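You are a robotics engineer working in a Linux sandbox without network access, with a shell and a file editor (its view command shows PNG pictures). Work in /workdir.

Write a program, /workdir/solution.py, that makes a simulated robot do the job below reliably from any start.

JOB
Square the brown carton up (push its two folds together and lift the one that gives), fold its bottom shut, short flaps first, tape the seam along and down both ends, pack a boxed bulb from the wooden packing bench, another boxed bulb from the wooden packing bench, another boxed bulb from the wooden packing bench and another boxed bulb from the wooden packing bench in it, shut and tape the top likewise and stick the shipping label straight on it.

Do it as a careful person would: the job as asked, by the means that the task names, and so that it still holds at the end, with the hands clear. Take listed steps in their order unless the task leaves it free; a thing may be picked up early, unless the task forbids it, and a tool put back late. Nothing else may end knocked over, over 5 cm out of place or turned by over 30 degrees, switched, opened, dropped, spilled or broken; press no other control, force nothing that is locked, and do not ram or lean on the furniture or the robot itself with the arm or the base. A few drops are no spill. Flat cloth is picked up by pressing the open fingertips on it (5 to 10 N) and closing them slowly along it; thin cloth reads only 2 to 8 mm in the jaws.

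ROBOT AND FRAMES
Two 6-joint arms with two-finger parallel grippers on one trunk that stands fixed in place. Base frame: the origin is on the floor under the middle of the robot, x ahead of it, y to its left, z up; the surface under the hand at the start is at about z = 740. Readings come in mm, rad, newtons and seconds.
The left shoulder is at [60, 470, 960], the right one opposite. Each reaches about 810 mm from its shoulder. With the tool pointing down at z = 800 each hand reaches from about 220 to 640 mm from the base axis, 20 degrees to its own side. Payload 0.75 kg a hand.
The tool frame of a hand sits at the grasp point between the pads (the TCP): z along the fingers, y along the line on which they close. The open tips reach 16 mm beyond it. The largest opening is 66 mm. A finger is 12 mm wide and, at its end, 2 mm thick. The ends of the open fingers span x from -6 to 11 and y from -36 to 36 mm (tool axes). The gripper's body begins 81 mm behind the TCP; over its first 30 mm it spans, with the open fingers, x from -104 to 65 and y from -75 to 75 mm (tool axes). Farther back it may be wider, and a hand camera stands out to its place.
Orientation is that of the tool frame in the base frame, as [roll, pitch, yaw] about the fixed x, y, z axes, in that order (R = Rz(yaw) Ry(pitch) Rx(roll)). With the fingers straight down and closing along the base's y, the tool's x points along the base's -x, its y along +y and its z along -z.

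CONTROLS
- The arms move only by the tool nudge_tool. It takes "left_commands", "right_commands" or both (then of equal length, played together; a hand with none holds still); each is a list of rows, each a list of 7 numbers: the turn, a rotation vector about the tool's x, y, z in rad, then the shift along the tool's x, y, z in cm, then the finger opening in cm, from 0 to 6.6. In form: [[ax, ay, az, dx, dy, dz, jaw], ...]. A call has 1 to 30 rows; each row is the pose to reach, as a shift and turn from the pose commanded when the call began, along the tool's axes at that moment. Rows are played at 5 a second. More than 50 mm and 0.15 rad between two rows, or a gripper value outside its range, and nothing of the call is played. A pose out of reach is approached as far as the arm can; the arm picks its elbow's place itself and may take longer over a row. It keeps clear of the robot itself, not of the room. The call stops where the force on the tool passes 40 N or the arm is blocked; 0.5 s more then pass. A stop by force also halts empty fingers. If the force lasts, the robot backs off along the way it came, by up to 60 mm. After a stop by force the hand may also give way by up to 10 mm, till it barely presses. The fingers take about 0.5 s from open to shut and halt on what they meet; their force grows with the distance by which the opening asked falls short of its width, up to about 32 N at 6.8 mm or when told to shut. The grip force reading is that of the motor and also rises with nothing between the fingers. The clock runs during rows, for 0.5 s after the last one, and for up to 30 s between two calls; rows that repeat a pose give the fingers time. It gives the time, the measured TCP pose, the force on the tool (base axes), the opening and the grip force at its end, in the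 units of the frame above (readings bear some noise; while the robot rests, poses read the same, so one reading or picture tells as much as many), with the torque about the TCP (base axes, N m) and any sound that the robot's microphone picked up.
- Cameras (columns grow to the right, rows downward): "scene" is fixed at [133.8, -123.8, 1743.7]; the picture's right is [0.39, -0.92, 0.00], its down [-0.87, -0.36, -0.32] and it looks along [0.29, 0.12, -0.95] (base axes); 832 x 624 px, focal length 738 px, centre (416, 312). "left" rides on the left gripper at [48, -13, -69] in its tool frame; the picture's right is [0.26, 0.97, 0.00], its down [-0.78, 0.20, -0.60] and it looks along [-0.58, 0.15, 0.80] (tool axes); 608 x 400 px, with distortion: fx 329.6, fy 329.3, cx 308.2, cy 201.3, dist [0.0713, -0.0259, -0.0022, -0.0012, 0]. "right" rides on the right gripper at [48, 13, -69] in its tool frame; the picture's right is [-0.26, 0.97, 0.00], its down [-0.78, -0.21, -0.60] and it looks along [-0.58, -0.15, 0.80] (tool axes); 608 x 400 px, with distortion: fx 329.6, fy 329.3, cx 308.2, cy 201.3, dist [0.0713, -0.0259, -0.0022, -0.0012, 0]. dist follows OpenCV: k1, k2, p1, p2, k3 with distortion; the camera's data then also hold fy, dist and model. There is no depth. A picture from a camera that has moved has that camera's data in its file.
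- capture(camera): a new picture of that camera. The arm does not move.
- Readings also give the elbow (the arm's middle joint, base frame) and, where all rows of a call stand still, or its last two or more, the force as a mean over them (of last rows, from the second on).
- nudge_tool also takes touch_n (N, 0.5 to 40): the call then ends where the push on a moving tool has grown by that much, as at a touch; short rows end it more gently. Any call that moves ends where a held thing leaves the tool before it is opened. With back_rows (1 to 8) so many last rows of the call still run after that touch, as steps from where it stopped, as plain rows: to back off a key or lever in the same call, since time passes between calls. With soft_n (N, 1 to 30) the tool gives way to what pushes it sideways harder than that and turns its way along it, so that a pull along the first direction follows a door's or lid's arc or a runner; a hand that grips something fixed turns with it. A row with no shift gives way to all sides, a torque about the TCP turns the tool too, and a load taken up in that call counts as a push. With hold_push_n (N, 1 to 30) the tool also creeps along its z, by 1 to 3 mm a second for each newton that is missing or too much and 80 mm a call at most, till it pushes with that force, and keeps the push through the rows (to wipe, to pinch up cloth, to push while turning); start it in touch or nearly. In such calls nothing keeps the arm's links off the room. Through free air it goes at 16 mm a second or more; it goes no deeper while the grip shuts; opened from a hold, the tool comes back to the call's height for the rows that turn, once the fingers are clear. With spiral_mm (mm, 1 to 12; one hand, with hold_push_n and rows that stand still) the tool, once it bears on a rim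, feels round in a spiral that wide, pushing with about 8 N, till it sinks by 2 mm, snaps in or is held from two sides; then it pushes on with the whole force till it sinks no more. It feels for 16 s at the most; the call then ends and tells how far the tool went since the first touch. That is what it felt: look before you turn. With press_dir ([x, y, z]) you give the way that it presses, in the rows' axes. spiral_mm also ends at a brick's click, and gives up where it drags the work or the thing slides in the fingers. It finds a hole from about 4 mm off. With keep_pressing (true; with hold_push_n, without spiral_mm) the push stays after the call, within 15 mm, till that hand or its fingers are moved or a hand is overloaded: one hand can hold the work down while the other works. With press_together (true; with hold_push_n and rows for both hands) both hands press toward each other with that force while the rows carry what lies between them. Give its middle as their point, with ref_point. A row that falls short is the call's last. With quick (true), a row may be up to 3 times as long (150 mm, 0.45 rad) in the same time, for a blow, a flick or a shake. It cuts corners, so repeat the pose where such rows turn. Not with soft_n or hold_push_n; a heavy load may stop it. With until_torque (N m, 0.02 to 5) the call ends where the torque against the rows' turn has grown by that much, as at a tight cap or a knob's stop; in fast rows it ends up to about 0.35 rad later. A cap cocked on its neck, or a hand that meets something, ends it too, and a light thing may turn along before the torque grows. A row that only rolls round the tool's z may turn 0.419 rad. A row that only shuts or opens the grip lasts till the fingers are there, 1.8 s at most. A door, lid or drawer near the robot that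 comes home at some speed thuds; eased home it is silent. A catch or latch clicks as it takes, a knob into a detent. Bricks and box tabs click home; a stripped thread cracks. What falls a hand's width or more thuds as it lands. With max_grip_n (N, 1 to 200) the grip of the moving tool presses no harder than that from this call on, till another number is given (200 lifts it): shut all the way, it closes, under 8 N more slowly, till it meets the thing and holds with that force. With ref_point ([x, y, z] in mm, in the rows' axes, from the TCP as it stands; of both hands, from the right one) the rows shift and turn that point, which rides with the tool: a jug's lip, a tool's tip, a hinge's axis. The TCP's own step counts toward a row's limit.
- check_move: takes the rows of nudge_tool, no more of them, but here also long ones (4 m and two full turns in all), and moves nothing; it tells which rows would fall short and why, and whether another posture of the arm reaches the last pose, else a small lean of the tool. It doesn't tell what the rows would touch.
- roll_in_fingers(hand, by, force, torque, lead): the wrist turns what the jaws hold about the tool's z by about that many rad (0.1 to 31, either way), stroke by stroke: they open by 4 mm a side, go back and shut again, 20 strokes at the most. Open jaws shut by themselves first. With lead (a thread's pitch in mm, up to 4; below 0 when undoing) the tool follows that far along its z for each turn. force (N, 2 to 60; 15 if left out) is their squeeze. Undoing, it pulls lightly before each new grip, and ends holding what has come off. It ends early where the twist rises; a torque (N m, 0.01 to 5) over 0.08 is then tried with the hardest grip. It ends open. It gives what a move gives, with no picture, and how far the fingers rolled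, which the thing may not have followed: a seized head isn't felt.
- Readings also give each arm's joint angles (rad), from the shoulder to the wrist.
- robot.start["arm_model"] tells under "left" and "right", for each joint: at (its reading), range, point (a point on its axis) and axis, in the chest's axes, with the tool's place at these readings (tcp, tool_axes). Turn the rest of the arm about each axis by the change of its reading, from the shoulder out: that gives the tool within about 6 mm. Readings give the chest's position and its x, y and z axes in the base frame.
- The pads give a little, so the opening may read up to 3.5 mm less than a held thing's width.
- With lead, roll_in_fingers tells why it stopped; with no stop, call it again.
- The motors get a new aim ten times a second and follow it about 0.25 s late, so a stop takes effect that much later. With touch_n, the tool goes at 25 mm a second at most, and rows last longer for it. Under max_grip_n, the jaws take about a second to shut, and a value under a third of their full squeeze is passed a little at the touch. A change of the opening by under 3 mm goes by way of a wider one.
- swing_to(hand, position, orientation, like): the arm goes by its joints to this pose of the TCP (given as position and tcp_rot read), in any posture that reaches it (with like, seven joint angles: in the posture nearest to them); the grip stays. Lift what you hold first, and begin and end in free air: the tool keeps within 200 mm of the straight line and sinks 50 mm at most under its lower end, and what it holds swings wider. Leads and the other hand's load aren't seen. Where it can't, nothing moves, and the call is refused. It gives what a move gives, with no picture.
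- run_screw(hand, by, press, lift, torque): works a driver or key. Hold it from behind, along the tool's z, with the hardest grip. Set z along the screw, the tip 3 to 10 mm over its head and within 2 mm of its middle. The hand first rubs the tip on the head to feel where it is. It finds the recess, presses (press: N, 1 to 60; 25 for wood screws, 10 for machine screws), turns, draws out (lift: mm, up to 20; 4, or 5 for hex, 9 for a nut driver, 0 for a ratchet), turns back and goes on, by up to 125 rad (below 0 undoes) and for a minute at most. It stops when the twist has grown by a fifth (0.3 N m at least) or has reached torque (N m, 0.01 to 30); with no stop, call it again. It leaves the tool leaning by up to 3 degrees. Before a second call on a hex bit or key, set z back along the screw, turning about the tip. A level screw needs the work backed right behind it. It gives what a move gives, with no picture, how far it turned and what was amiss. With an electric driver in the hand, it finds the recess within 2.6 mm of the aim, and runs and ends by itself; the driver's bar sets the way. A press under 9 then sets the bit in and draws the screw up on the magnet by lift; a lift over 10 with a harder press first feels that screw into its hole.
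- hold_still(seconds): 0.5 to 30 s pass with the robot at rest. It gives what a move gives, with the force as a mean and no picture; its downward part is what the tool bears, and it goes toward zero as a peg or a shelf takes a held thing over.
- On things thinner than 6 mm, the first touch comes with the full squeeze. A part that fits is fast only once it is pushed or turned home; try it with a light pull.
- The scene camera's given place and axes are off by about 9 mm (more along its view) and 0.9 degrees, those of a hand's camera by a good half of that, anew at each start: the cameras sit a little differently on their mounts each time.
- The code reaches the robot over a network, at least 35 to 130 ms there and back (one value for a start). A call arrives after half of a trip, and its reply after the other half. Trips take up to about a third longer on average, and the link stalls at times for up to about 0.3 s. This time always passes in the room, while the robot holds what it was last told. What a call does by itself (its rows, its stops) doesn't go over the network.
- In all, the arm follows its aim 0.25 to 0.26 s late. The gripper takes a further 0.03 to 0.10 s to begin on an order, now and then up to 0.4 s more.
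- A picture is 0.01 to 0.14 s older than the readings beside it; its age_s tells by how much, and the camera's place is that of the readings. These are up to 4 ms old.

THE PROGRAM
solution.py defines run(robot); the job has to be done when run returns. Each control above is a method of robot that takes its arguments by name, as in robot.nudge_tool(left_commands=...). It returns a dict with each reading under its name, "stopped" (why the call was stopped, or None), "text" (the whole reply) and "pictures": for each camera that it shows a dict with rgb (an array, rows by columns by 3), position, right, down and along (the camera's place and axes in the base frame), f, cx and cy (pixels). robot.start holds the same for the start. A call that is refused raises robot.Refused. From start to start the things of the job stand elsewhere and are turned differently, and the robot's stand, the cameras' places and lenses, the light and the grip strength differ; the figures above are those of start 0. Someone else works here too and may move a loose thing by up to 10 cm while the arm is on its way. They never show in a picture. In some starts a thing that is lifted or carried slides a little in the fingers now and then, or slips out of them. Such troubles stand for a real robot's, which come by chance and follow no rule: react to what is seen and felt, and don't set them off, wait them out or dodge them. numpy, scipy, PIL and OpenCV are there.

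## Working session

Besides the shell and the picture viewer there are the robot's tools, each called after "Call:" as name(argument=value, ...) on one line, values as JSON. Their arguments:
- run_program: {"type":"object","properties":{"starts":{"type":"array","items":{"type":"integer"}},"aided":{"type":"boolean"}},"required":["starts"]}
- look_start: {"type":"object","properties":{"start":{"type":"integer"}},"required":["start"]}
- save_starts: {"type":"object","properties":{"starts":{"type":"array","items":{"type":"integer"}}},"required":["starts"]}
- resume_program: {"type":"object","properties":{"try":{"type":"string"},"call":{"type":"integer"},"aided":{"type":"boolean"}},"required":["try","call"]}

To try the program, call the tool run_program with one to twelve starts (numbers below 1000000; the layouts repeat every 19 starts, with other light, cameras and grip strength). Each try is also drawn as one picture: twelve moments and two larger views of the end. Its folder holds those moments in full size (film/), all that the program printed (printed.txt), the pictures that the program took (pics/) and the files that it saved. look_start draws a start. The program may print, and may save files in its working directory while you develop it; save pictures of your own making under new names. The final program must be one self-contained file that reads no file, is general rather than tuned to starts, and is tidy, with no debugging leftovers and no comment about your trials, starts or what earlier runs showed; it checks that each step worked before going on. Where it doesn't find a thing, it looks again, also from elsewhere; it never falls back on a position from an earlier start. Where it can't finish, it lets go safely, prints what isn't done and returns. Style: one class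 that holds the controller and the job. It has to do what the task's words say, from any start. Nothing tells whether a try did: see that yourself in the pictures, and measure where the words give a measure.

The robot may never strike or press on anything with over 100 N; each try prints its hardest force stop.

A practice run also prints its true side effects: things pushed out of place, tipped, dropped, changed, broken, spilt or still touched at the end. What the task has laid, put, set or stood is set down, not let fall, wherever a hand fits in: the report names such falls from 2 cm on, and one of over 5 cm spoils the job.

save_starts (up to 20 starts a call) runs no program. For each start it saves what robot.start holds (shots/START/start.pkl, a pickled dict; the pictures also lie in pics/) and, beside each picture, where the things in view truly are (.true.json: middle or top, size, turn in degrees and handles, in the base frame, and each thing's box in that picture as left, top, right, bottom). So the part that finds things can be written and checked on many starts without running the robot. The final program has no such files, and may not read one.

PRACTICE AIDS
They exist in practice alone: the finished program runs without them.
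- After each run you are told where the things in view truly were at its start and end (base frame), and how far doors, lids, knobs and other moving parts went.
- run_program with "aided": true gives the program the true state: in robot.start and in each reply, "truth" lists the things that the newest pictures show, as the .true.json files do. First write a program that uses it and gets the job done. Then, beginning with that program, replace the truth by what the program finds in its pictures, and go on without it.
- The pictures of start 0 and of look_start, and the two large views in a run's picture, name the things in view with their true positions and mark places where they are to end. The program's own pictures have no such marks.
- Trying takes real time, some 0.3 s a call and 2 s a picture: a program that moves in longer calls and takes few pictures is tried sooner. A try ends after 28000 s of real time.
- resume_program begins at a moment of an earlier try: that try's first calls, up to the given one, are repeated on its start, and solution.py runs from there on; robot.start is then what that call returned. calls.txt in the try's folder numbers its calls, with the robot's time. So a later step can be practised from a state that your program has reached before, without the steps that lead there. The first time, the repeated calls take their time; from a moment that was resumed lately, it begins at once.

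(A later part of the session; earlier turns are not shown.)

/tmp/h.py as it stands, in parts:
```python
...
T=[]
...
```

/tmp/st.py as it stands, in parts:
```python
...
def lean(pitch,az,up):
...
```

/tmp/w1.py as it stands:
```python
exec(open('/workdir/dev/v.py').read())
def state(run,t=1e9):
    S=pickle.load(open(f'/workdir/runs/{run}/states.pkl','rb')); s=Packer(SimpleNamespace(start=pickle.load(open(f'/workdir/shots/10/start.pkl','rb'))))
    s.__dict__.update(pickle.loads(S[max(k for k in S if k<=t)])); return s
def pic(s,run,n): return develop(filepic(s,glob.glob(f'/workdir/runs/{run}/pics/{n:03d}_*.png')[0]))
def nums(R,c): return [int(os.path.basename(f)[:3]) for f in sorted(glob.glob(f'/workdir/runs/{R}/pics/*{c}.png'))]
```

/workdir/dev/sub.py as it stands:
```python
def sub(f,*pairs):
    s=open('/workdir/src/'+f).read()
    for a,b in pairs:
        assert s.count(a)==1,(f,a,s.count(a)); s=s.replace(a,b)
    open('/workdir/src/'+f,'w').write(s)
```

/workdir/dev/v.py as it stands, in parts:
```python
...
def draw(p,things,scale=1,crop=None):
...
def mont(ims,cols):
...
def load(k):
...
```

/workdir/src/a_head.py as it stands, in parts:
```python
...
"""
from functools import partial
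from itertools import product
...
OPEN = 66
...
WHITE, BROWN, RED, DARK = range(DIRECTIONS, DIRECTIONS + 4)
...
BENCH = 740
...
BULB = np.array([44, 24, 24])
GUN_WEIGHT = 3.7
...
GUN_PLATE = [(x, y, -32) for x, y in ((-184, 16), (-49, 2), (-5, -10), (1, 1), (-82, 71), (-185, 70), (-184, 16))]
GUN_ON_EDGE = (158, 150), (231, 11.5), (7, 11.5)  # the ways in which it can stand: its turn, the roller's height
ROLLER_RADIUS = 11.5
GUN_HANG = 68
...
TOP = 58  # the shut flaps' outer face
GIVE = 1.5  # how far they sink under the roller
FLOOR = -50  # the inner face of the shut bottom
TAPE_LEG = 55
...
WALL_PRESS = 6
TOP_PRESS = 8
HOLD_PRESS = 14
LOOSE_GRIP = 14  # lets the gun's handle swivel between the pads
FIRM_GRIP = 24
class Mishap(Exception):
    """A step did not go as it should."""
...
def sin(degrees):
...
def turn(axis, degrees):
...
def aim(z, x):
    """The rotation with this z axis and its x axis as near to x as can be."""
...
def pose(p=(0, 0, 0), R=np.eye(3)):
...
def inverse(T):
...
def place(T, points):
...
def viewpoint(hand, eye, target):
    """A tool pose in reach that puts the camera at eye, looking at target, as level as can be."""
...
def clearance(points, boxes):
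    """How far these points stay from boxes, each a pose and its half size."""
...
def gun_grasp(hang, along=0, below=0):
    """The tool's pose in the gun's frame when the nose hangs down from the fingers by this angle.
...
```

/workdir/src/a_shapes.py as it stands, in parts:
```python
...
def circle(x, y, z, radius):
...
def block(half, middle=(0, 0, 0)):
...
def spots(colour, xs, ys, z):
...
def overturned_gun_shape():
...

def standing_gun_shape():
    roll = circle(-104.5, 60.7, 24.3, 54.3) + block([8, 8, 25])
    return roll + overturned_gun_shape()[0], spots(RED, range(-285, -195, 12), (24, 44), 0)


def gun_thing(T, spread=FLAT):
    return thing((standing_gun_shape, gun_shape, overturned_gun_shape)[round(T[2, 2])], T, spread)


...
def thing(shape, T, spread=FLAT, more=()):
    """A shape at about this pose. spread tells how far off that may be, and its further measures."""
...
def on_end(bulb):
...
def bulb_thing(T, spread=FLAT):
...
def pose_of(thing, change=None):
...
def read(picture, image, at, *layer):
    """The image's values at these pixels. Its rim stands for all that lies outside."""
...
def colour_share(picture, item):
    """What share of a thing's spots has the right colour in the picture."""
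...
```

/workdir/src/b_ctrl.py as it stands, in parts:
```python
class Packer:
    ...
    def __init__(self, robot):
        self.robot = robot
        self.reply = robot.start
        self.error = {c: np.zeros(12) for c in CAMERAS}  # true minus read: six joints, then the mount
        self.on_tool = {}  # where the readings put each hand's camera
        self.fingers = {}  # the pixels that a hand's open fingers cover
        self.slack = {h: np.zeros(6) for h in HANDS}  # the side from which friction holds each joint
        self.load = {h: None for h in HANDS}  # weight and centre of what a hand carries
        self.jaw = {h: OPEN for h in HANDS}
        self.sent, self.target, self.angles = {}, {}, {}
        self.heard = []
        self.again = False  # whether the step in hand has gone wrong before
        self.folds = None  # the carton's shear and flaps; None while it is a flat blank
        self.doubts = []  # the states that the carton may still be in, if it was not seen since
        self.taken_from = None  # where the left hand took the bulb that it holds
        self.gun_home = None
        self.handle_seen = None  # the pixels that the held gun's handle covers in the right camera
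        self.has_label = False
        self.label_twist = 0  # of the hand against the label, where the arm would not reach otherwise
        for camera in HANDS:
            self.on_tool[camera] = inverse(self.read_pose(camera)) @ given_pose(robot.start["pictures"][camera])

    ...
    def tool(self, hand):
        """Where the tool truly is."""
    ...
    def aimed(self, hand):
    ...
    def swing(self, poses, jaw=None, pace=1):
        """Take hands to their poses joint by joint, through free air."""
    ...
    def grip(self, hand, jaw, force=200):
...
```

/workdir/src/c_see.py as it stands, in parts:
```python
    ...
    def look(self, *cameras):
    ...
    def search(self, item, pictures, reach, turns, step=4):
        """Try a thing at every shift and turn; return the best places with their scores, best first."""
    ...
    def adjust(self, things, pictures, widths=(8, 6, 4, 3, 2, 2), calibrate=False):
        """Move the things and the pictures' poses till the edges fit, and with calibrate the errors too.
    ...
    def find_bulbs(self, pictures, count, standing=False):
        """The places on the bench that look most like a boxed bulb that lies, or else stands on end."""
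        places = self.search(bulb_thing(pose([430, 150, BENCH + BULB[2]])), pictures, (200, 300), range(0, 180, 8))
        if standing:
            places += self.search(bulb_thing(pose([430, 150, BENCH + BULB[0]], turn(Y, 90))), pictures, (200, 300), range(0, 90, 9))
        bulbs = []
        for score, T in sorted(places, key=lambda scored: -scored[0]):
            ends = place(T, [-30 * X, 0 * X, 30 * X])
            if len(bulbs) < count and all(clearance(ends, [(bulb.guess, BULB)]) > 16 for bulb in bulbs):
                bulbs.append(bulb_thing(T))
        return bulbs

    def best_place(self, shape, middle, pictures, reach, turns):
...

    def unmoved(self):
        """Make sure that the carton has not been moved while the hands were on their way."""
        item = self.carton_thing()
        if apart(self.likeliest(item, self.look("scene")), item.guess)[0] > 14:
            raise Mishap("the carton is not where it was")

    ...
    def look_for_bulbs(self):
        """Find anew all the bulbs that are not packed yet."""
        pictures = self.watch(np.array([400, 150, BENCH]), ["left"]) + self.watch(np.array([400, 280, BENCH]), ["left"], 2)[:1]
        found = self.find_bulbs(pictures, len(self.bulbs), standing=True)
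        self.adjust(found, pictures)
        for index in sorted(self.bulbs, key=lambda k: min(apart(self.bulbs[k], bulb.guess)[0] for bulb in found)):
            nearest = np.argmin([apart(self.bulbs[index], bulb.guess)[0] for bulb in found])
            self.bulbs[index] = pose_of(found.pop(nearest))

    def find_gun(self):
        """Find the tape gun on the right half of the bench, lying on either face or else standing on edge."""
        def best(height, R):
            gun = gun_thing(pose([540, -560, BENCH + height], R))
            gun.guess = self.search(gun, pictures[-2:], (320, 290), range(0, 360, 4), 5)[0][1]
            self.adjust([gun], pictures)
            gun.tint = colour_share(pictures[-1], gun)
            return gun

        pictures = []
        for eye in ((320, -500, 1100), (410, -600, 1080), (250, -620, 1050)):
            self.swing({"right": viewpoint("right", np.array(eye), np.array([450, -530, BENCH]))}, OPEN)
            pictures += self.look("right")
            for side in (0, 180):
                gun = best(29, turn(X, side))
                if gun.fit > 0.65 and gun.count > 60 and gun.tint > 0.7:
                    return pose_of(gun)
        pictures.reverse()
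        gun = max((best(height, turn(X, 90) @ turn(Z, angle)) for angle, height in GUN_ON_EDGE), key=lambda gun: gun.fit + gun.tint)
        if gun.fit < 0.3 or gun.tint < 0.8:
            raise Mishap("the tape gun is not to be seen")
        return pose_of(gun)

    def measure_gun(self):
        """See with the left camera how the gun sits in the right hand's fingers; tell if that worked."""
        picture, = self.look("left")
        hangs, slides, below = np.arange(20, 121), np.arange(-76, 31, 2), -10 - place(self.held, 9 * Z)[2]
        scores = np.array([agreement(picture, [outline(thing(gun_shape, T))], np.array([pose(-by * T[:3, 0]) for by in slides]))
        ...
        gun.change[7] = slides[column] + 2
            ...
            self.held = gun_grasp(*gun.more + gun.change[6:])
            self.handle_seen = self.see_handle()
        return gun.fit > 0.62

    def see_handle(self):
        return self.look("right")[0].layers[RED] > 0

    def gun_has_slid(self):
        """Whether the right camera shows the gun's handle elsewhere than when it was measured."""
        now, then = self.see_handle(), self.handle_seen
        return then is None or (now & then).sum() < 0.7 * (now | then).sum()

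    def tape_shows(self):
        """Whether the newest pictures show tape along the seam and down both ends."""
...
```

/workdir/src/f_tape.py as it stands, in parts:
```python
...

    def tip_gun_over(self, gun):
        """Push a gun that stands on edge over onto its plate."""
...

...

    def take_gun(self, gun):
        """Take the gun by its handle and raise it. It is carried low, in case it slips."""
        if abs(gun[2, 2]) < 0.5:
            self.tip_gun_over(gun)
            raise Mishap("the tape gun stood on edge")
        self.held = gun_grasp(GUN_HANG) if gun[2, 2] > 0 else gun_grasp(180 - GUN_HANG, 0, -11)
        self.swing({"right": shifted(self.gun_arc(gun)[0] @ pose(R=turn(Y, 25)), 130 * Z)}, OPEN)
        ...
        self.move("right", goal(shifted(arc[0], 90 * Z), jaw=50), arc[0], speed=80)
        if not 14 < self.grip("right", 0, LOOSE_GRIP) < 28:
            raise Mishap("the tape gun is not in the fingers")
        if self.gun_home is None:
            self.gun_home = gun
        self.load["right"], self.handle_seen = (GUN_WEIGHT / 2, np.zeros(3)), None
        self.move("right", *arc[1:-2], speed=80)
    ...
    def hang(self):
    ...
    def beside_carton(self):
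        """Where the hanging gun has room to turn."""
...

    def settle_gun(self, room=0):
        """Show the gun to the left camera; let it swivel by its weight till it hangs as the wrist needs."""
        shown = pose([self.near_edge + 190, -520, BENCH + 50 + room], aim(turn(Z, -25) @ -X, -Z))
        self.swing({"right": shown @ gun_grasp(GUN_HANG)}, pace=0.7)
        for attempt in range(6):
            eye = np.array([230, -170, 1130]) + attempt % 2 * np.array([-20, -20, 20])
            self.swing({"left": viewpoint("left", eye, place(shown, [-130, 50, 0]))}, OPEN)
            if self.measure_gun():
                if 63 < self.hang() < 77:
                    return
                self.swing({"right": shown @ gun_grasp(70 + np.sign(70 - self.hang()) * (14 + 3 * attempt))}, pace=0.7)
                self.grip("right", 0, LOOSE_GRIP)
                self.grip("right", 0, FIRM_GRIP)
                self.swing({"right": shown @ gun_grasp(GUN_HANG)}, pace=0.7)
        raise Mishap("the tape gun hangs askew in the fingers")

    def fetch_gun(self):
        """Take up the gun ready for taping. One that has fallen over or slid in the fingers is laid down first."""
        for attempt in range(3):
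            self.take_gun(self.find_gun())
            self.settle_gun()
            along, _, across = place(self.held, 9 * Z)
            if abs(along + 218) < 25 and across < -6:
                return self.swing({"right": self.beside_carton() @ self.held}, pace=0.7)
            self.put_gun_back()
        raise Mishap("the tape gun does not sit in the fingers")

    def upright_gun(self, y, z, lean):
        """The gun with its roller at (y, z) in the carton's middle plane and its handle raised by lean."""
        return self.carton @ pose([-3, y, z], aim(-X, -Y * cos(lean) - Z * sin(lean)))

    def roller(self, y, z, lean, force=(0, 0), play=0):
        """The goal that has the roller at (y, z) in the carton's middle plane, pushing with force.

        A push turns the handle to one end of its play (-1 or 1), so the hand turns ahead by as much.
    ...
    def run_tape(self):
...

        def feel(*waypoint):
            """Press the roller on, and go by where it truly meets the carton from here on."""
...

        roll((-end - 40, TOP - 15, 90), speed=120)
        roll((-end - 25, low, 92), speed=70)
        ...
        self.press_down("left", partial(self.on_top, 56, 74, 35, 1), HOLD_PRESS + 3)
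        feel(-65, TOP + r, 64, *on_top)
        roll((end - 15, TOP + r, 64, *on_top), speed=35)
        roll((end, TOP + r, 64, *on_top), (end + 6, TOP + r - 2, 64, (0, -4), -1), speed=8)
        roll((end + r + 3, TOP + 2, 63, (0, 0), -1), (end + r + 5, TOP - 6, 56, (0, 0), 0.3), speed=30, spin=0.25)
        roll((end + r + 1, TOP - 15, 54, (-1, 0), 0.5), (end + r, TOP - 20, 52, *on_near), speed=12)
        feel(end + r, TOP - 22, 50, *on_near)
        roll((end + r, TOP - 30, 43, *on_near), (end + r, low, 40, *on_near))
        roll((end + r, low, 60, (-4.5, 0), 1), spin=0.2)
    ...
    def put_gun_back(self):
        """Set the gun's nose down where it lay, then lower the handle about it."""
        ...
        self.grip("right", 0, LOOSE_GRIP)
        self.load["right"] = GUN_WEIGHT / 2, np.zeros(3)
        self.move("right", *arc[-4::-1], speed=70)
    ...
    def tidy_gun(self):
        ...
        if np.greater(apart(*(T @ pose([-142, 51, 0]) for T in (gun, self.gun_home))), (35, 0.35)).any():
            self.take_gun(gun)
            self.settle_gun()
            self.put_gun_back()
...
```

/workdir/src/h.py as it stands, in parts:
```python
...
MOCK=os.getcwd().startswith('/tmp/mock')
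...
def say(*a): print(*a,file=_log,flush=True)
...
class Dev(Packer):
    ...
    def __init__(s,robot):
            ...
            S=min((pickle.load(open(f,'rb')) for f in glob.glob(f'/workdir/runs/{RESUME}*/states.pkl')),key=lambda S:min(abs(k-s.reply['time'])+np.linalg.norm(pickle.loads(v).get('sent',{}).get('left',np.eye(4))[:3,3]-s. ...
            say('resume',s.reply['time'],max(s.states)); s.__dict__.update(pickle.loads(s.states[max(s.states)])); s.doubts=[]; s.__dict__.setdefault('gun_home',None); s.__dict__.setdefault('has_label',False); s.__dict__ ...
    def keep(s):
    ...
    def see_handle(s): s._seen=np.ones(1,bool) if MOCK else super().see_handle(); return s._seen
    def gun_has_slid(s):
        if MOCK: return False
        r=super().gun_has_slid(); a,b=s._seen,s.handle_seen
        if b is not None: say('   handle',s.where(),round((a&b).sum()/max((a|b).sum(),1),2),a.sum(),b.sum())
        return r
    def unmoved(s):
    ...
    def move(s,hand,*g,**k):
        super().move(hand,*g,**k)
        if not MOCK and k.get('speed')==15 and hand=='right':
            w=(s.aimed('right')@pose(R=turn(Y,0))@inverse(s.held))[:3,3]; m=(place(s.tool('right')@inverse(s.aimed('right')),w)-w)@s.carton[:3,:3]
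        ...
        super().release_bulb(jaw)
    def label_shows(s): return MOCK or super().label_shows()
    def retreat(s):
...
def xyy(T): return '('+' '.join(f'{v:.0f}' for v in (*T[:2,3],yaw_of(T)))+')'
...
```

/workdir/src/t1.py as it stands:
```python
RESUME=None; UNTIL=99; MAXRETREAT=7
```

```bash
cd /workdir; grep -vE "hover|grip right" runs/090_start15/log.txt | cut -c1-150
```

```text
resume 487.0 487.0
== 10 tape the bottom 487.0
   T: bbf=51 carton[302 10 876]y-91t90 fbf=51 label[575 115 815]y-90t0 lbf=87 ltf=0 lw=90 rbf=87 rtf=0
   T: bbf=50 carton[299 -259 876]y-45t90 fbf=50
   locate carton (355 -197 46) z 876 d [-1 18] [0 0 48 48 86 86] fit 0.86 1416
   locate carton (303 -55 -5) z 876 d [-76 -66] [-1 0 39 25 87 76] fit 0.4 1435
   T: ftf=1
   gun (569 -580 5) (570 -586 5)
   confirm gun_s (571 -579 6) d [1.9 0.2] 0.3 fit 0.74 86 tint 1.0 [74 65 66]
   gun in hand True 0.89 hang 70.5 at [-221.2   34.   -12.5]
     true [70.1  0.   0.6] [-221.2   28.2  -16.6] roller err [-5.6  5.8  2.2]
   T: btf=-1
   hold [-3 0 0] z 71.1 F [0 0 22]
   T: bbf=90 carton[300 -259 876]y-45t90 fbf=90 lbf=90 rbf=90
   handle gun_has_slid:1809 0.91 48802 48208
   T: carton[299 -258 878]y-45t90
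   feel [-0.6  2.4  2.2] along -221.2 true roller [-13 -137 4] hang,pry [71 -7]
   T: carton[299 -259 876]y-45t90
   seg [-14.6 -82.3  68.2] [70 -3] lean 67 miss [0 -3 3] F [0 -2 4] ['heard: rip']
   seg [-15.6 -74.9  68.8] [70 -6] lean 64 miss [2 -1 -1] F [-1 -2 2] []
   hold [-2 1 0] z 66.2 F [0 0 22]
   T: carton[300 -259 876]y-45t90
   feel [-2.  -1.  -0.8] along -221.2 true roller [-12 -68 69] hang,pry [71 -6]
   seg [-12.7 -49.2  68.6] [71 -6] lean 64 miss [2 -1 -2] F [0 -3 3] ['heard: rip']
   T: carton[299 -259 876]y-45t90
   seg [-13.1 -26.2  68.8] [71 -6] lean 64 miss [0 -1 -2] F [-1 -2 3] ['heard: rip']
   seg [-16.1  -6.8  68.6] [70 -6] lean 64 miss [2 -1 -2] F [0 -2 4] ['heard: rip']
   seg [-12.8  12.9  68.8] [71 -6] lean 64 miss [2 -2 -2] F [0 -4 3] ['heard: rip']
   seg [-13.7  36.3  68.9] [71 -6] lean 64 miss [1 0 -3] F [0 -4 2] ['heard: rip']
   seg [-14.8  57.5  68.9] [71 -7] lean 64 miss [1 -1 -3] F [0 -4 1] []
   seg [-13.2  82.   69.1] [71 -6] lean 64 miss [-1 -1 -2] F [0 -3 3] ['heard: rip']
   seg [-15.2 101.4  68.6] [70 -6] lean 64 miss [1 -1 -3] F [0 -4 0] ['heard: rip']
   T: carton[300 -259 876]y-45t90
   feel [ 0.9 -1.1  6. ] along -221.9 true roller [1 130 41] hang,pry [73 7]
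   >> heard: snap
   T: carton[300 -258 876]y-45t90 ftf=0
   handle gun_has_slid:1809 0.64 39066 48208
   gun in hand True 0.86 hang 78.3 at [-223.    34.   -14.1]
     true [77.5  1.2  0.3] [-224.1   27.4  -17.1] roller err [-6.4  1.9  1.1]
   gun in hand True 0.92 hang 73.7 at [-222.7   34.   -15.6]
     true [73.6 -0.2 -0.1] [-224.8   27.9  -17.6] roller err [-2.8  6.8 -1.5]
   locate carton (357 -197 46) z 876 d [3 -1] [0 0 90 90 90 90] fit 0.74 1313
   locate carton (355 -196 46) z 876 d [0 1] [0 0 80 80 85 84] fit 0.71 1491
   tape shows True
== end 720.3
```

```bash
cd /workdir; python3 - <<'E'
import glob,cv2,numpy as np,os
from PIL import Image
for d in sorted(glob.glob('runs/088_*')+glob.glob('runs/086_*')+glob.glob('runs/087_*')):
    held=[];other=[]
    for f in sorted(glob.glob(d+'/pics/*right.png')):
        a=cv2.GaussianBlur(np.array(Image.open(f).convert('RGB')).astype(np.float32),(0,0),.9)+1
        q=a[...,1]/a[...,0]
        p=np.percentile(q[330:385,230:380],25)
        (held if np.median(q[170:230,260:320])<.55 and np.median(a[170:230,260:320,2]/a[170:230,260:320,1])>.7 else other).append((round(float(p),2),os.path.basename(f)[:3]))
    print(d[5:],len(held),'held',min(held,default=0),sorted(held)[-2:],'other',sorted(other)[:4])
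E
```

```text
086_start2 0 held 0 [] other [(0.97, '319'), (0.97, '324'), (0.97, '341'), (0.97, '346')]
087_start2 0 held 0 [] other [(0.79, '372'), (0.79, '375'), (0.79, '410'), (0.79, '413')]
088_start0 22 held (0.27, '734') [(0.58, '277'), (0.59, '744')] other [(0.8, '260'), (0.8, '361'), (0.8, '677'), (0.8, '793')]
088_start11 25 held (0.32, '288') [(0.5, '475'), (0.5, '560')] other [(0.26, '302'), (0.27, '275'), (0.27, '624'), (0.27, '650')]
088_start13 8 held (0.32, '331') [(0.37, '594'), (0.38, '289')] other [(0.63, '566'), (0.64, '642'), (0.66, '260'), (0.79, '041')]
088_start15 33 held (0.3, '350') [(0.51, '731'), (0.51, '741')] other [(0.82, '282'), (0.82, '387'), (0.82, '487'), (0.82, '586')]
088_start2 13 held (0.31, '666') [(0.56, '291'), (0.57, '280')] other [(0.67, '263'), (0.68, '364'), (0.68, '650'), (0.68, '731')]
088_start25 41 held (0.3, '107') [(0.52, '433'), (0.52, '539')] other [(0.36, '100'), (0.36, '109'), (0.36, '280'), (0.36, '377')]
088_start4 9 held (0.29, '580') [(0.35, '277'), (0.37, '290')] other [(0.78, '056'), (0.78, '260'), (0.78, '564'), (0.78, '655')]
088_start7 34 held (0.55, '341') [(0.57, '703'), (0.57, '734')] other [(0.77, '293'), (0.77, '394'), (0.77, '488'), (0.77, '588')]
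088_start8 13 held (0.1, '730') [(0.35, '787'), (0.36, '356')] other [(0.77, '317'), (0.77, '632'), (0.78, '715'), (0.78, '802')]
088_start9 9 held (0.33, '634') [(0.38, '335'), (0.42, '680')] other [(0.39, '306'), (0.39, '619'), (0.39, '786'), (0.56, '706')]
```

```bash
cd /workdir; for r in 088_start7 088_start25; do awk '/^== 5/,/^== 6/' runs/$r/log.txt | cut -c1-170; done; sed -n 1127p runs/088_start7/solution.py; sed -n 1100p runs/088_start7/solution.py;  awk '/^== 4/,/^== 5/' runs/088_start8/log.txt | cut -c1-170; awk '/^== 15/,/^== 16/' runs/088_start0/log.txt | cut -c1-170; tail -5 runs/088_start7/printed.txt
```

```text
== 5 square the carton up 213.7
   hover likeliest:1816 46 [0 0] far 46 [0 0]
   T: carton[361 -38 742]y-91t0
   T: rbf=0 rtf=0
   locate blank_ (354 -117 -2) z 740 d [13 -7] [] fit 0.99 594
   locate blank_ (354 -117 -2) z 740 d [-13 87] [] fit 0.99 594
   hover likeliest:1816 59 [0 0] far 59 [0 0]
t250.1 square:1127 l [361 93 755] e[1 -2 2] F[0 0 0] j0.0 | r [347 -335 756] e[-1 -13 0] F[2 0 -1] j0.0
   STOP stopped in row 9 (right hand): the force on the tool passed its limit at 40 N (the readings are from after the stop); the commanded pose is now the measured one
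RETREAT <run_path>.Mishap: the arm was stopped ['square:1127', 'together:613', 'follow:606', 'play:1754', 'play:582']
   T: carton[366 1 742]y-92t0
   locate blank_ (359 -78 -3) z 740 d [5 39] [] fit 0.99 595
   locate blank_ (359 -78 -3) z 740 d [5 39] [] fit 0.99 595
   hover likeliest:1816 44 [0 0] far 44 [0 0]
   T: carton[346 -30 742]y-90t0
   locate blank_ (342 -109 -0) z 740 d [0 1] [] fit 0.99 603
   locate blank_ (342 -109 -0) z 740 d [-18 -30] [] fit 0.97 604
   hover likeliest:1816 60 [0 0] far 60 [0 0]
   T: lw=84
   T: carton[351 -28 742]y-89t0
   locate carton (345 -48 -0) z 822 d [3 -18] [3 0 0 0 0 0] fit 0.75 1097
   locate blank_ (357 -101 0) z 740 d [15 9] [] fit 0.33 557
== 6 stand the carton on end 348.2
== 5 square the carton up 215.5
   hover likeliest:1816 48 [0 0] far 48 [0 0]
t224.5 drag_blank:1100 r [380 -269 770] e[-10 -138 3] F[4 2 2] j66.1
   STOP stopped in row 4 (right hand): the force on the tool passed its limit at 40 N (the readings are from after the stop); the commanded pose is now the measured one
RETREAT <run_path>.Mishap: the arm was stopped ['bring:1598', 'drag_blank:1100', 'move:1832', 'move:609', 'follow:606', 'play:1754', 'play:582']
   T: carton[381 -188 742]y-84t0
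   locate blank_ (370 -152 6) z 740 d [-20 -21] [] fit 0.37 603
   locate blank_ (382 -268 5) z 740 d [5 11] [] fit 0.98 557
   hover likeliest:1816 47 [0 0] far 47 [0 0]
   T: carton[405 -58 742]y-90t0
   T: rbf=0 rtf=0
   locate blank_ (398 -139 -0) z 740 d [8 -8] [] fit 0.99 600
   locate blank_ (398 -146 -0) z 740 d [16 122] [] fit 0.78 599
   hover likeliest:1816 62 [0 0] far 62 [0 0]
   T: carton[401 -44 742]y-92t0 lw=84
   locate carton (393 -63 -2) z 822 d [3 -11] [1 0 0 0 0 0] fit 0.69 1114
   locate blank_ (407 -116 -3) z 740 d [16 16] [] fit 0.34 576
== 6 stand the carton on end 318.5
        self.together(folds(lying, 14), folds(lying, -2), folds(lying, -2, 4), speed=25)
        self.move("right", pressing(self.blank, force=12), speed=60, spin=0.2)
== 4 move the bulbs out of the way 185.4
   confirm bulb_ (462 102 158) d [0.2 0.2] -0.5 fit 1.0 24 tint 0.89 [100 100 100]
   grip left 0.0 25.4
RETREAT <run_path>.Mishap: the bulb is not in the fingers ['set_aside:1041', 'pick_bulb:1839', 'pick_bulb:1009', 'check_bulb:1016']
   confirm bulb_ (527 108 160) d [ 1.3 -0.4] -0.4 fit 1.0 24 tint 0.86 [100 100 100]
   grip left 47.2 6.3
t240.7 set_down:1027 l [297 381 803] e[2 1 10] F[1 -2 5] j47.2
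   STOP stopped in row 3 (left hand): the force on the tool passed its limit at 40 N (the readings are from after the stop); the commanded pose is now the measured one
RETREAT <run_path>.Mishap: the arm was stopped ['set_aside:1042', 'set_down:1027', 'move:1832', 'move:609', 'follow:606', 'play:1754', 'play:582']
   held bulb [1 -5 25] tilt 0 miss [-2 0 1]
   confirm bulb_ (527 107 159) d [ 1.5 -0.7] -0.4 fit 1.0 23 tint 0.85 [100 100 100]
   grip left 47.2 6.8
   held bulb [-7 -3 -1] tilt 0 miss [0 3 1]
   T: dl=0
   confirm bulb_ (513 384 91) d [-0.5  3.8] 0.7 fit 1.0 23 tint 0.93 [100 100 100]
== 5 square the carton up 295.0
== 15 pack bulb 1 903.5
   confirm bulb_ (274 344 91) d [-0.   0.1] -0.1 fit 0.97 34 tint 0.93 [97 97 97]
   grip left 0.0 12.3
RETREAT <run_path>.Mishap: the bulb is not in the fingers ['pack_bulb:1058', 'pick_bulb:1839', 'pick_bulb:1009', 'check_bulb:1016']
   locate carton (387 8 -4) z 798 d [0 0] [0 90 -17 -22 1 1] fit 0.86 1570
   locate carton (386 7 -4) z 798 d [0 -1] [0 90 -18 -22 0 1] fit 0.86 1574
   confirm bulb_ (256 282 91) d [-0.5  0. ] 0.3 fit 0.94 34 tint 0.97 [94 94 94]
   grip left 47.2 7.1
   hover likeliest:1816 104 [0 0] far 104 [0 0]
   held bulb [3 2 0] tilt 15 miss [-2 -1 1]
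   locate carton (387 8 -4) z 798 d [0 0] [0 90 -17 -22 1 -1] fit 0.85 1577
   locate carton (387 7 -4) z 798 d [0 0] [0 90 -18 -22 1 -1] fit 0.85 1588
== 16 pack bulb 2 1001.8
Trying to tape the bottom: the tape gun hangs askew in the fingers
Trying to tape the bottom: the tape gun hangs askew in the fingers
Trying to tape the bottom: the tape gun hangs askew in the fingers
Trying to tape the bottom: the tape gun hangs askew in the fingers
Trying to tape the bottom: the tape gun hangs askew in the fingers
```

```bash
cd /workdir; cat dev/v.py | head -40; awk '$2>185 && $2<300 && /capture/' runs/088_start8/calls.txt | tr '\n' ';'; ls runs/088_start8/pics/*.png | xargs -n1 basename | awk -F_ '$1>75 && $1<180' | tr '\n' ' '; awk '/^== 0/,/^== 4/' runs/088_start8/log.txt | cut -c1-170
```

```text
import sys,pickle,glob,json,time,os
S='/workdir/src/'
exec(compile(''.join(open(f).read() for f in [S+'a_head.py']+sorted(glob.glob(S+'a_[i-z]*.py'))+[S+'b_ctrl.py']+sorted(glob.glob(S+'c_*.py'))+[S+'d_job.py',S+'f_tape.py']+sorted(glob.glob(S+'g_*.py'))),'src','exec'))
np.set_printoptions(precision=1,suppress=True,linewidth=200)
L={}; exec(open('/workdir/dev/layouts.py').read().replace("__name__=='__main__'","0"),L)
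def truth(k):
    o,b=L['things'](k%19); lw=o.get('left wall',o.get('back wall')); yaw=np.degrees(np.arctan2(-lw['axis'][1],-lw['axis'][0])); t=o['shipping label']
    return flat(*lw['centre'][:2],740,yaw)@pose([0,-120 if 'left wall' in o else 80,0]),[flat(*t['centre'],t['yaw']) for t in b],flat(*t['centre'],t['yaw']+90)
def xyy(T): return np.r_[T[:2,3],yaw_of(T)]
def draw(p,things,scale=1,crop=None):
    im=cv2.resize(p.rgb[...,::-1],None,fx=scale,fy=scale,interpolation=cv2.INTER_CUBIC if scale>1 else cv2.INTER_AREA); Q=np.vstack([outline(t)[0] for t in things])
    _,P,ac=in_view(p,Q,Q,6); uv=pixels(p,place(inverse(p.pose),P)); miss,cl=nearest_edges(p,uv,ac,2); fr=read(p,p.free,uv)
    for u,m,c,f in zip(uv,miss,cl,fr):
        if f: cv2.circle(im,tuple(int(v) for v in ((u+.5)*scale-.5)*16),int(12*max(scale,1)**.5),(0,255,0) if c>.1 and abs(m)<1.6 else (255,0,255),-1,cv2.LINE_AA,4)
    return im if crop is None else im[int(crop[1]*scale):int(crop[3]*scale),int(crop[0]*scale):int(crop[2]*scale)]
def mont(ims,cols):
    h=max(i.shape[0] for i in ims); w=max(i.shape[1] for i in ims); W=np.zeros((h*((len(ims)+cols-1)//cols),w*cols,3),'u1')
    for j,i in enumerate(ims): W[(j//cols)*h:(j//cols)*h+i.shape[0],(j%cols)*w:(j%cols)*w+i.shape[1]]=i
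    cv2.imwrite('/tmp/m.png',W)
def load(k):
    rec=pickle.load(open(f'/workdir/runs/071_start{k}/rec.pkl','rb')); s=Packer(SimpleNamespace(start=rec[0][1]))
    first=[s.picture_from(c,s.reply['pictures'][c]) for c in CAMERAS]; P=[]
    for c,r,last in rec[1:]: s.reply=last; P.append(s.picture_from(c,r['pictures'][c]))
    return s,first,P,rec
def filepic(s,f):
    d=json.load(open(f[:-4]+'.json')); d['rgb']=cv2.imread(f)[...,::-1].copy(); return s.picture_from(f[:-4].split('_')[-1],d)
def robot_of(k):
    s=Packer(SimpleNamespace(start=pickle.load(open(f'/workdir/shots/{k}/start.pkl','rb'))))
    for c in CAMERAS: s.picture_from(c,s.reply['pictures'][c])
    if os.path.exists(f'/tmp/cal{k}.pkl'): s.error,s.fingers=pickle.load(open(f'/tmp/cal{k}.pkl','rb'))[:2]
    return s
105 185.4 s capture;108 191.0 s capture;121 215.5 s capture;122 215.7 s capture;125 218.1 s capture;126 218.3 s capture;129 226.0 s capture;142 251.8 s capture;153 267.2 s capture;154 267.4 s capture;157 269.9 s capture;158 270.1 s capture;161 277.6 s capture;169 291.4 s capture;173 295.1 s capture;176 299.0 s capture;078_left.png 088_left.png 092_left.png 096_left.png 105_left.png 110_left.png 113_left.png 122_left.png 127_left.png 130_left.png 145_left.png 146_scene.png 149_left.png 150_scene.png 153_left.png 168_left.png == 0 find the things 0.0
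   T: bbf=0 btf=0 carton[385 -109 742]y-82t0 fbf=0 label[678 167 815]y-89t0 lbf=0 lw=2
   T: ltf=0
   T: ftf=0
  fits [97 91 85 95 95 95 94]
  bench 259 437 blank (392 -192 7) label (677 159 0) (563 202 19) (369 188 1) (342 118 175) (462 101 159) cpu 21
   [-1 1 -3 36 -19 21 -4 4 14 0 -1 -1] [-12 0 -4 11 35 47 -5 6 10 0 -3 1] [0 0 0 0 0 0 -5 6 -6 1 -2 9]
== 1 move the bulbs out of the way 121.7
   confirm bulb_ (563 202 18) d [ 0.6 -0. ] -0.2 fit 1.0 23 tint 0.96 [100 100 100]
   grip left 47.2 6.8
   held bulb [-4 -3 1] tilt 0 miss [0 3 -1]
   confirm bulb_ (293 383 90) d [-1.7  3.3] 0.3 fit 1.0 24 tint 1.0 [100 100 100]
== 2 move the bulbs out of the way 142.7
   confirm bulb_ (369 189 0) d [-0.3  0.5] -0.5 fit 1.0 18 tint 0.88 [100 68 62]
   grip left 47.0 8.8
   held bulb [-8 -3 1] tilt 1 miss [0 0 0]
   confirm bulb_ (366 384 91) d [-1.7  3.7] 1.3 fit 1.0 18 tint 0.94 [100 71 54]
== 3 move the bulbs out of the way 164.3
   confirm bulb_ (341 118 175) d [-0.4  0.1] -0.3 fit 1.0 24 tint 0.93 [100 100 100]
   grip left 47.0 7.1
   held bulb [-8 -3 2] tilt 0 miss [1 2 0]
   confirm bulb_ (440 384 91) d [-0.9  4.2] 0.5 fit 1.0 24 tint 0.96 [100 100 100]
== 4 move the bulbs out of the way 185.4
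```

```bash
cd /workdir; cat > /tmp/x.py <<'E'
exec(open('/tmp/w1.py').read())
R='088_start8'; s=state(R,190)
S=pickle.load(open(f'/workdir/runs/{R}/states.pkl','rb')); 
print(nums(R,'scene')[:8],nums(R,'left')[8:30])
import re
for grp in ([int(x) for x in sys.argv[1].split(',')],):
    s.read_angles=lambda h:s.angles[h]
    P=[pic(s,R,n) for n in grp]
    f=s.find_bulbs(P,4,standing=True); s.adjust(f,P)
    for b in f: print(xyy(pose_of(b)),on_end(b.guess),round(b.fit,2),b.count,[round(colour_share(p,b),2) for p in P])
    mont([draw(p,f,0.8) for p in P],3)
E
python3 /tmp/x.py 122,123,127 2>&1 | tail -8; ls runs/088_start8/pics | grep -E "^1[12345].*png" | tr '\n' ' '
```

```text
[0, 4, 36, 70, 146, 150, 181, 185] [35, 78, 88, 92, 96, 105, 110, 113, 122, 127, 130, 145, 149, 153, 168, 180, 184, 188, 197, 201, 213, 236]
Traceback (most recent call last):
  File "/tmp/x.py", line 8, in <module>
    P=[pic(s,R,n) for n in grp]
       ~~~^^^^^^^
  File "<string>", line 5, in pic
IndexError: list index out of range
110_left.png 113_left.png 122_left.png 127_left.png 130_left.png 145_left.png 146_scene.png 149_left.png 150_scene.png 153_left.png 
```

```bash
cd /workdir; python3 /tmp/x.py 145,146,149 2>&1 | tail -5
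```

```text
[0, 4, 36, 70, 146, 150, 181, 185] [35, 78, 88, 92, 96, 105, 110, 113, 122, 127, 130, 145, 149, 153, 168, 180, 184, 188, 197, 201, 213, 236]
[526.  108.4 159.9] False 0.94 207.0 [np.float64(1.0), np.float64(1.0), np.float64(1.0)]
[366.7 383.6  91.4] False 0.9 165.0 [np.float64(0.81), np.float64(0.97), np.float64(0.85)]
[ 599.8 -106.1  115.2] False 0.42 190.0 [np.float64(0.94), np.float64(0.97), np.float64(0.94)]
[293.4 383.1  90. ] False 0.91 160.0 [np.float64(0.89), np.float64(0.88), np.float64(0.78)]
```

View /tmp/m.png

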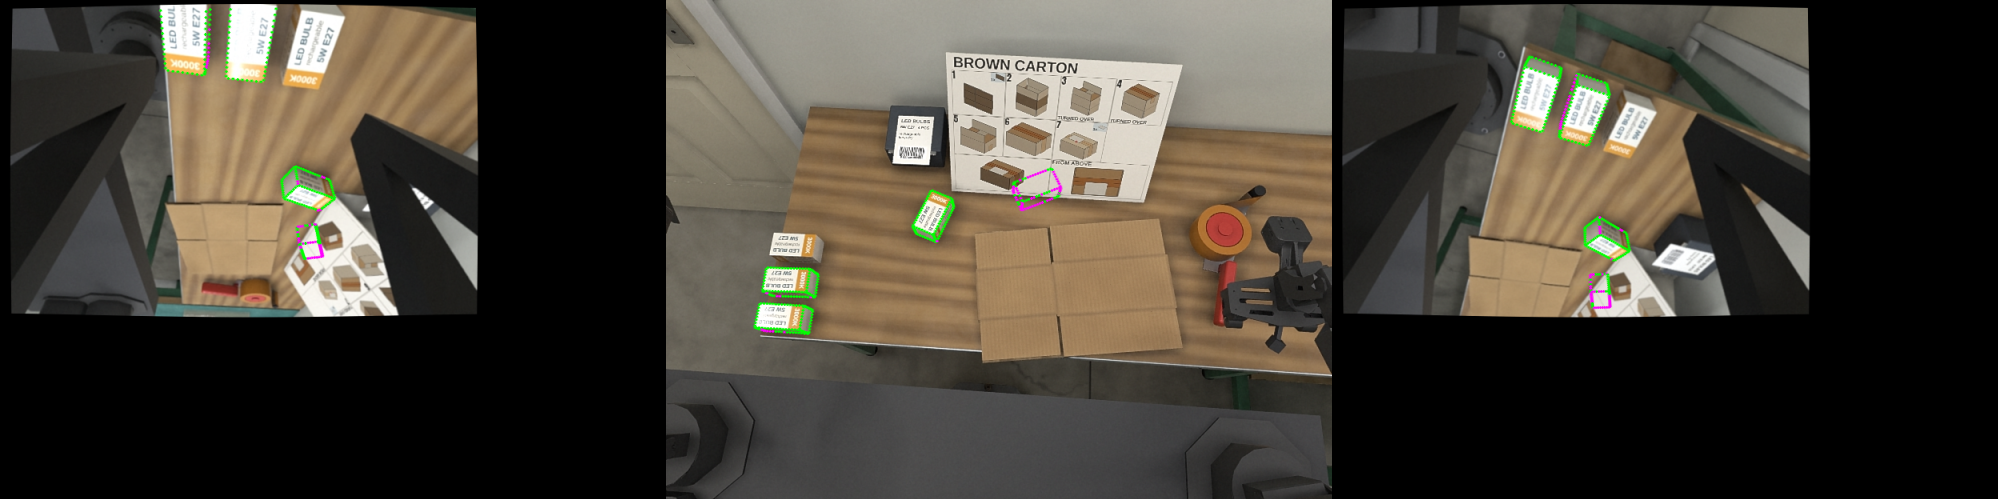

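```bash
cd /workdir/src; cat > /tmp/e.py <<'E'
exec(open('/workdir/dev/sub.py').read())
sub('a_head.py',('GUN_ON_EDGE = (158, 150), (231, 11.5), (7, 11.5)  # the ways in which it can stand: its turn, the roller\'s height\n',''),
 ('GIVE = 1.5  # how far they sink under the roller\n',''),('TOP_PRESS = 8','TOP_PRESS = 9'),
 ('LOOSE_GRIP = 14  # lets the gun\'s handle swivel between the pads','LOOSE_GRIPS = 9, 6.5, 12  # these let the gun\'s handle swivel between the pads'))
sub('a_shapes.py',('''def standing_gun_shape():
    roll = circle(-104.5, 60.7, 24.3, 54.3) + block([8, 8, 25])
    return roll + overturned_gun_shape()[0], spots(RED, range(-285, -195, 12), (24, 44), 0)


''',''),('thing((standing_gun_shape, gun_shape, overturned_gun_shape)[round(T[2, 2])], T, spread)','thing(gun_shape if T[2, 2] > 0 else overturned_gun_shape, T, spread)'))
sub('b_ctrl.py',("        self.handle_seen = None  # the pixels that the held gun's handle covers in the right camera\n",''))
t=open('c_see.py').read()
a=t.index('    def find_gun'); b=t.index('    def measure_gun')
t=t[:a]+'''    def find_gun(self):
        """Find the tape gun on the right half of the bench, lying on either face."""
        pictures = []
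        for eye in ((320, -500, 1100), (410, -600, 1080), (250, -620, 1050)):
            self.swing({"right": viewpoint("right", np.array(eye), np.array([450, -530, BENCH]))}, OPEN)
            pictures += self.look("right")
            for side in (0, 180):
                gun = gun_thing(pose([540, -560, BENCH + 29], turn(X, side)))
                gun.guess = self.search(gun, pictures[-2:], (320, 290), range(0, 360, 4), 5)[0][1]
                self.adjust([gun], pictures)
                if gun.fit > 0.65 and gun.count > 60 and colour_share(pictures[-1], gun) > 0.7:
                    return pose_of(gun)
        raise Mishap("the tape gun is not to be seen")

'''+t[b:]
a=t.index('    def see_handle'); b=t.index('    def tape_shows')
t=t[:a]+'''    def gun_has_slid(self):
        """Whether the right camera misses the red handle's end behind the fingers."""
        red, green, _ = self.look("right")[0].tone[330:385, 230:380].T + 1
        return np.percentile(green / red, 15) > 0.68

'''+t[b:]
open('c_see.py','w').write(t)
sub('c_see.py',("            self.handle_seen = self.see_handle()\n",""),
('''        found = self.find_bulbs(pictures, len(self.bulbs), standing=True)
        self.adjust(found, pictures)
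''','''        found = self.find_bulbs(pictures, len(self.bulbs) + 6, standing=True)
        for bulb in found:
            self.adjust([bulb], deepcopy(pictures))
        found = sorted(found, key=lambda bulb: -bulb.fit * min(bulb.count, 60))[:len(self.bulbs)]
'''))
sub('a_head.py',('from functools import partial','from copy import deepcopy\nfrom functools import partial'))
t=open('f_tape.py').read()
a=t.index('    def tip_gun_over'); b=t.index('    def take_gun')
t=t[:a]+t[b:]
a=t.index('    def settle_gun'); b=t.index('    def upright_gun')
t=t[:a]+'''    def settle_gun(self, room=0):
        """Show the gun to the left camera. One that hangs too steeply is let swivel back by its weight."""
        shown = pose([self.near_edge + 190, -520, BENCH + 50 + room], aim(turn(Z, -25) @ -X, -Z))
        self.swing({"right": shown @ gun_grasp(GUN_HANG)}, pace=0.7)
        for attempt in range(5):
            eye = np.array([230, -170, 1130]) + attempt % 2 * np.array([-20, -20, 20])
            self.swing({"left": viewpoint("left", eye, place(shown, [-130, 50, 0]))}, OPEN)
            if self.measure_gun():
                if self.hang() < 77 or attempt > 2:
                    return
                self.swing({"right": shown @ gun_grasp(56 - 3 * attempt)}, pace=0.7)
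                self.grip("right", 0, LOOSE_GRIPS[0])
                self.grip("right", 0, FIRM_GRIP)
                self.swing({"right": shown @ gun_grasp(GUN_HANG)}, pace=0.7)
        raise Mishap("the tape gun is not to be seen in the fingers")

    def fetch_gun(self):
        """Take up the gun ready for taping. One that sits badly in the fingers is laid down and taken anew."""
        for loose in LOOSE_GRIPS:
            self.take_gun(self.find_gun(), loose)
            self.settle_gun()
            along, _, across = place(self.held, 9 * Z)
            if 62 < self.hang() < 80 and abs(along + 218) < 25 and across < -6:
                return self.swing({"right": self.beside_carton() @ self.held}, pace=0.7)
            self.put_gun_back()
        raise Mishap("the tape gun sits badly in the fingers")

'''+t[b:]
a=t.index('        def feel'); b=t.index('        roll((-end - 40')
t=t[:a]+'''        def miss_at(y, z):
            wanted = place(self.carton, [0, y, z])
            return (place(self.tool("right") @ inverse(self.aimed("right")), wanted) - wanted) @ self.carton[:3, :3]

        def feel(*waypoint):
            """Press the roller on, and go by where it truly meets the carton from here on."""
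            y, z, lean, (sideways, _), _ = waypoint
            for limit in (7, 5):
                roll(waypoint, speed=26)
                miss = np.clip(miss_at(y, z)[1 if sideways else 2], -limit, limit)
                if sideways:
                    self.carton = self.carton @ pose(miss * Y)
                else:
                    self.held = pose(-miss / sin(lean) * X) @ self.held
                if abs(miss) < 2.5:
                    return

'''+t[b:]
open('f_tape.py','w').write(t)
sub('f_tape.py',('def take_gun(self, gun):','def take_gun(self, gun, loose):'),('''        if abs(gun[2, 2]) < 0.5:
            self.tip_gun_over(gun)
            raise Mishap("the tape gun stood on edge")
''',''),('self.grip("right", 0, LOOSE_GRIP) < 28','self.grip("right", 0, loose) < 28'),
('self.load["right"], self.handle_seen = (GUN_WEIGHT / 2, np.zeros(3)), None','self.load["right"] = GUN_WEIGHT / 2, np.zeros(3)'),
('''        self.grip("right", 0, LOOSE_GRIP)
        self.load''','''        self.grip("right", 0, LOOSE_GRIPS[0])
        self.load'''),
('            self.take_gun(gun)\n','            self.take_gun(gun, LOOSE_GRIPS[0])\n'),
('''        """The gun with its roller at (y, z) in the carton's middle plane and its handle raised by lean."""
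        return self.carton @ pose([-3, y, z], aim(''','''        """The gun with its roller at (y, z) in the carton's middle plane and its handle raised by lean.

        It is aimed a little aside, against the way in which the wrist yields on the walls and on top.
        """
        aside = np.interp(z, [TOP - 10, TOP + ROLLER_RADIUS], [-3.5, 3.5])
        return self.carton @ pose([aside, y, z], aim('''),
('''        feel(-65, TOP + r, 64, *on_top)
''','''        for y in (-40, 35):
            feel(y, TOP + r, 64, *on_top)
'''),
('''        roll((end + r + 3, TOP + 2, 63, (0, 0), -1), (end + r + 5, TOP - 6, 56, (0, 0), 0.3), speed=30, spin=0.25)
        roll((end + r + 1, TOP - 15, 54, (-1, 0), 0.5), (end + r, TOP - 20, 52, *on_near), speed=12)
''','''        for wider in (1, 8, 14):
            roll((end + r + 3 + wider, TOP + 2 - wider, 63, (0, 0), -1),
                 (end + r + 5 + wider, TOP - 8 - wider, 56, (0, 0), 0.3), speed=30, spin=0.25)
            roll((end + r + 1, TOP - 16 - wider, 54, (-1, 0), 0.5), (end + r, TOP - 21 - wider / 2, 52, *on_near), speed=12)
            if miss_at(end + r, TOP - 21)[2] < 14:
                break
'''),('feel(end + r, TOP - 22, 50, *on_near)','feel(end + r, TOP - 24, 50, *on_near)'),('roll((end + r, TOP - 30, 43,','roll((end + r, TOP - 32, 43,'))
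t=open('h.py').read()
a=t.index('    def see_handle'); b=t.index('    def unmoved')
t=t[:a]+'''    def gun_has_slid(s):
        r=not MOCK and super().gun_has_slid()
        if r: say('   >> slid')
        return r
'''+t[b:]
t=t.replace("k.get('speed')==15 and hand=='right'","k.get('speed') in(26,12) and hand=='right'").replace("; s.__dict__.setdefault('handle_seen',None)","")
t=t.replace("    def label_shows(s)","    def look_for_bulbs(s): super().look_for_bulbs(); say('   bulbs',*[xyy(b)+'E'*int(on_end(b)) for b in s.bulbs.values()])\n    def label_shows(s)")
open('h.py','w').write(t)
E
python3 /tmp/e.py; ./b.sh t1.py; python3 ../dev/mock.py 10 | tail -12; cat > /tmp/x.py <<'E'
exec(open('/tmp/w1.py').read())
for R,t,grp in (('088_start8',190,(145,146,149)),):
    s=state(R,t); s.read_angles=lambda h:s.angles[h]
    P=[pic(s,R,n) for n in grp]; t0=time.time()
    f=s.find_bulbs(P,10,standing=True)
    for b in f: s.adjust([b],deepcopy(P))
    for b in f: print(xyy(pose_of(b)),on_end(b.guess),round(b.fit,2),b.count)
    print(time.time()-t0)
E
python3 /tmp/x.py
```

```text
  ! put_gun_back:1442 gun low 1
  ! put_gun_back:1443 gun low 1
   tape shows True
== 23 put the tape gun back 1020.2
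== 24 stick the label on 1030.8
  ! take_label:1482 left feeder 3
  ! take_label:1483 left feeder -6
  ! press:1500 hands 23
  ! press_down:621 hands 28
  ! press_down:623 hands 33
== end 1114.8
mock done 412 calls 1115 s
[526.2 108.7 160.1] False 0.94 207.0
[366.7 383.6  91.5] False 0.88 165.0
[ 600.1 -106.4  115.1] False 0.41 190.0
[293.3 383.1  89.9] False 0.91 160.0
[439.8 384.1  90.6] False 0.98 169.0
[625.7  42.4  63.4] False 0.43 202.0
[565.8 -27.   28.6] True 0.36 207.0
[628.3 -43.2  33.5] True 0.46 207.0
[579.4  58.7  66.9] False 0.53 207.0
[ 547.3 -112.4   21.3] True 0.44 178.0
2.3228883743286133
```

```bash
cd /workdir/src; cat > /tmp/e.py <<'E'
exec(open('/workdir/dev/sub.py').read())
sub('a_head.py',('from copy import deepcopy','from copy import copy'))
sub('c_see.py',('''        found = self.find_bulbs(pictures, len(self.bulbs) + 6, standing=True)
        for bulb in found:
            self.adjust([bulb], deepcopy(pictures))
        found = sorted(found, key=lambda bulb: -bulb.fit * min(bulb.count, 60))[:len(self.bulbs)]
''','''        found = self.find_bulbs(pictures, len(self.bulbs), standing=True)
'''),('''            if len(bulbs) < count and all(clearance(ends, [(bulb.guess, BULB)]) > 16 for bulb in bulbs):
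                bulbs.append(bulb_thing(T))
        return bulbs
''','''            if len(bulbs) < count + 6 and all(clearance(ends, [(bulb.guess, BULB)]) > 16 for bulb in bulbs):
                bulbs.append(bulb_thing(T))
                self.adjust(bulbs[-1:], [copy(picture) for picture in pictures], (5, 4, 3, 2, 2))
                bulbs[-1].merit = bulbs[-1].fit * score
        return sorted(bulbs, key=lambda bulb: -bulb.merit)[:count]
'''))
E
python3 /tmp/e.py; cat ../dev/cal.py | head -30; ls ../runs | grep -c 071; nproc
```

```text
exec(open('/workdir/dev/v.py').read())
from multiprocessing import Pool
def setq(s,h,T): s.reply[h+'_position']=T[:3,3]; s.reply[h+'_tcp_rot']=Rotation.from_matrix(T[:3,:3]).as_euler('xyz')
exec(os.environ.get('PRE',''))
def one(R):
    k=int(R.split('start')[1]); st=dict(pickle.load(open(f'/workdir/shots/{k%19}/start.pkl','rb'))); s=Packer(SimpleNamespace(start=st))
    S=pickle.load(open(f'/workdir/runs/{R}/states.pkl','rb')); s.on_tool=pickle.loads(S[min(S)])['on_tool']
    F=sorted(glob.glob(f'/workdir/runs/{R}/pics/*.png'))[3:22]; scene=[];close=[]
    for i,f in enumerate(F):
        for h in HANDS: setq(s,h,forward(h,SURVEY[-1])[0] if i=={'left':9,'right':18}[h] else pose([300,420*SIDE[h],1000],DOWN))
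        (scene if 'scene' in f else close).append(filepic(s,f))
    t0=time.time(); th=s.calibrate(scene,close); b,bl,l=truth(k)
    e=[xyy(pose_of(th[0]))-xyy(b),xyy(pose_of(th[1]))-xyy(l)]
    return f"{R} fits {[round(t.fit*100) for t in th]} bench {xyy(pose_of(th[2]))} blank {e[0]} label {e[1]} \n     "+' '.join(str(np.round(s.error[c]*([1e3]*6+[1]*3+[1e3]*3)).astype(int)[6*(c=='scene'):].tolist()).replace(',','') for c in CAMERAS)
if __name__=='__main__':
    for r in Pool(2).imap(one,[os.path.basename(d) for a in sys.argv[1:] for d in sorted(glob.glob(f'/workdir/runs/{a}*'))]): print(r)
7
2
```

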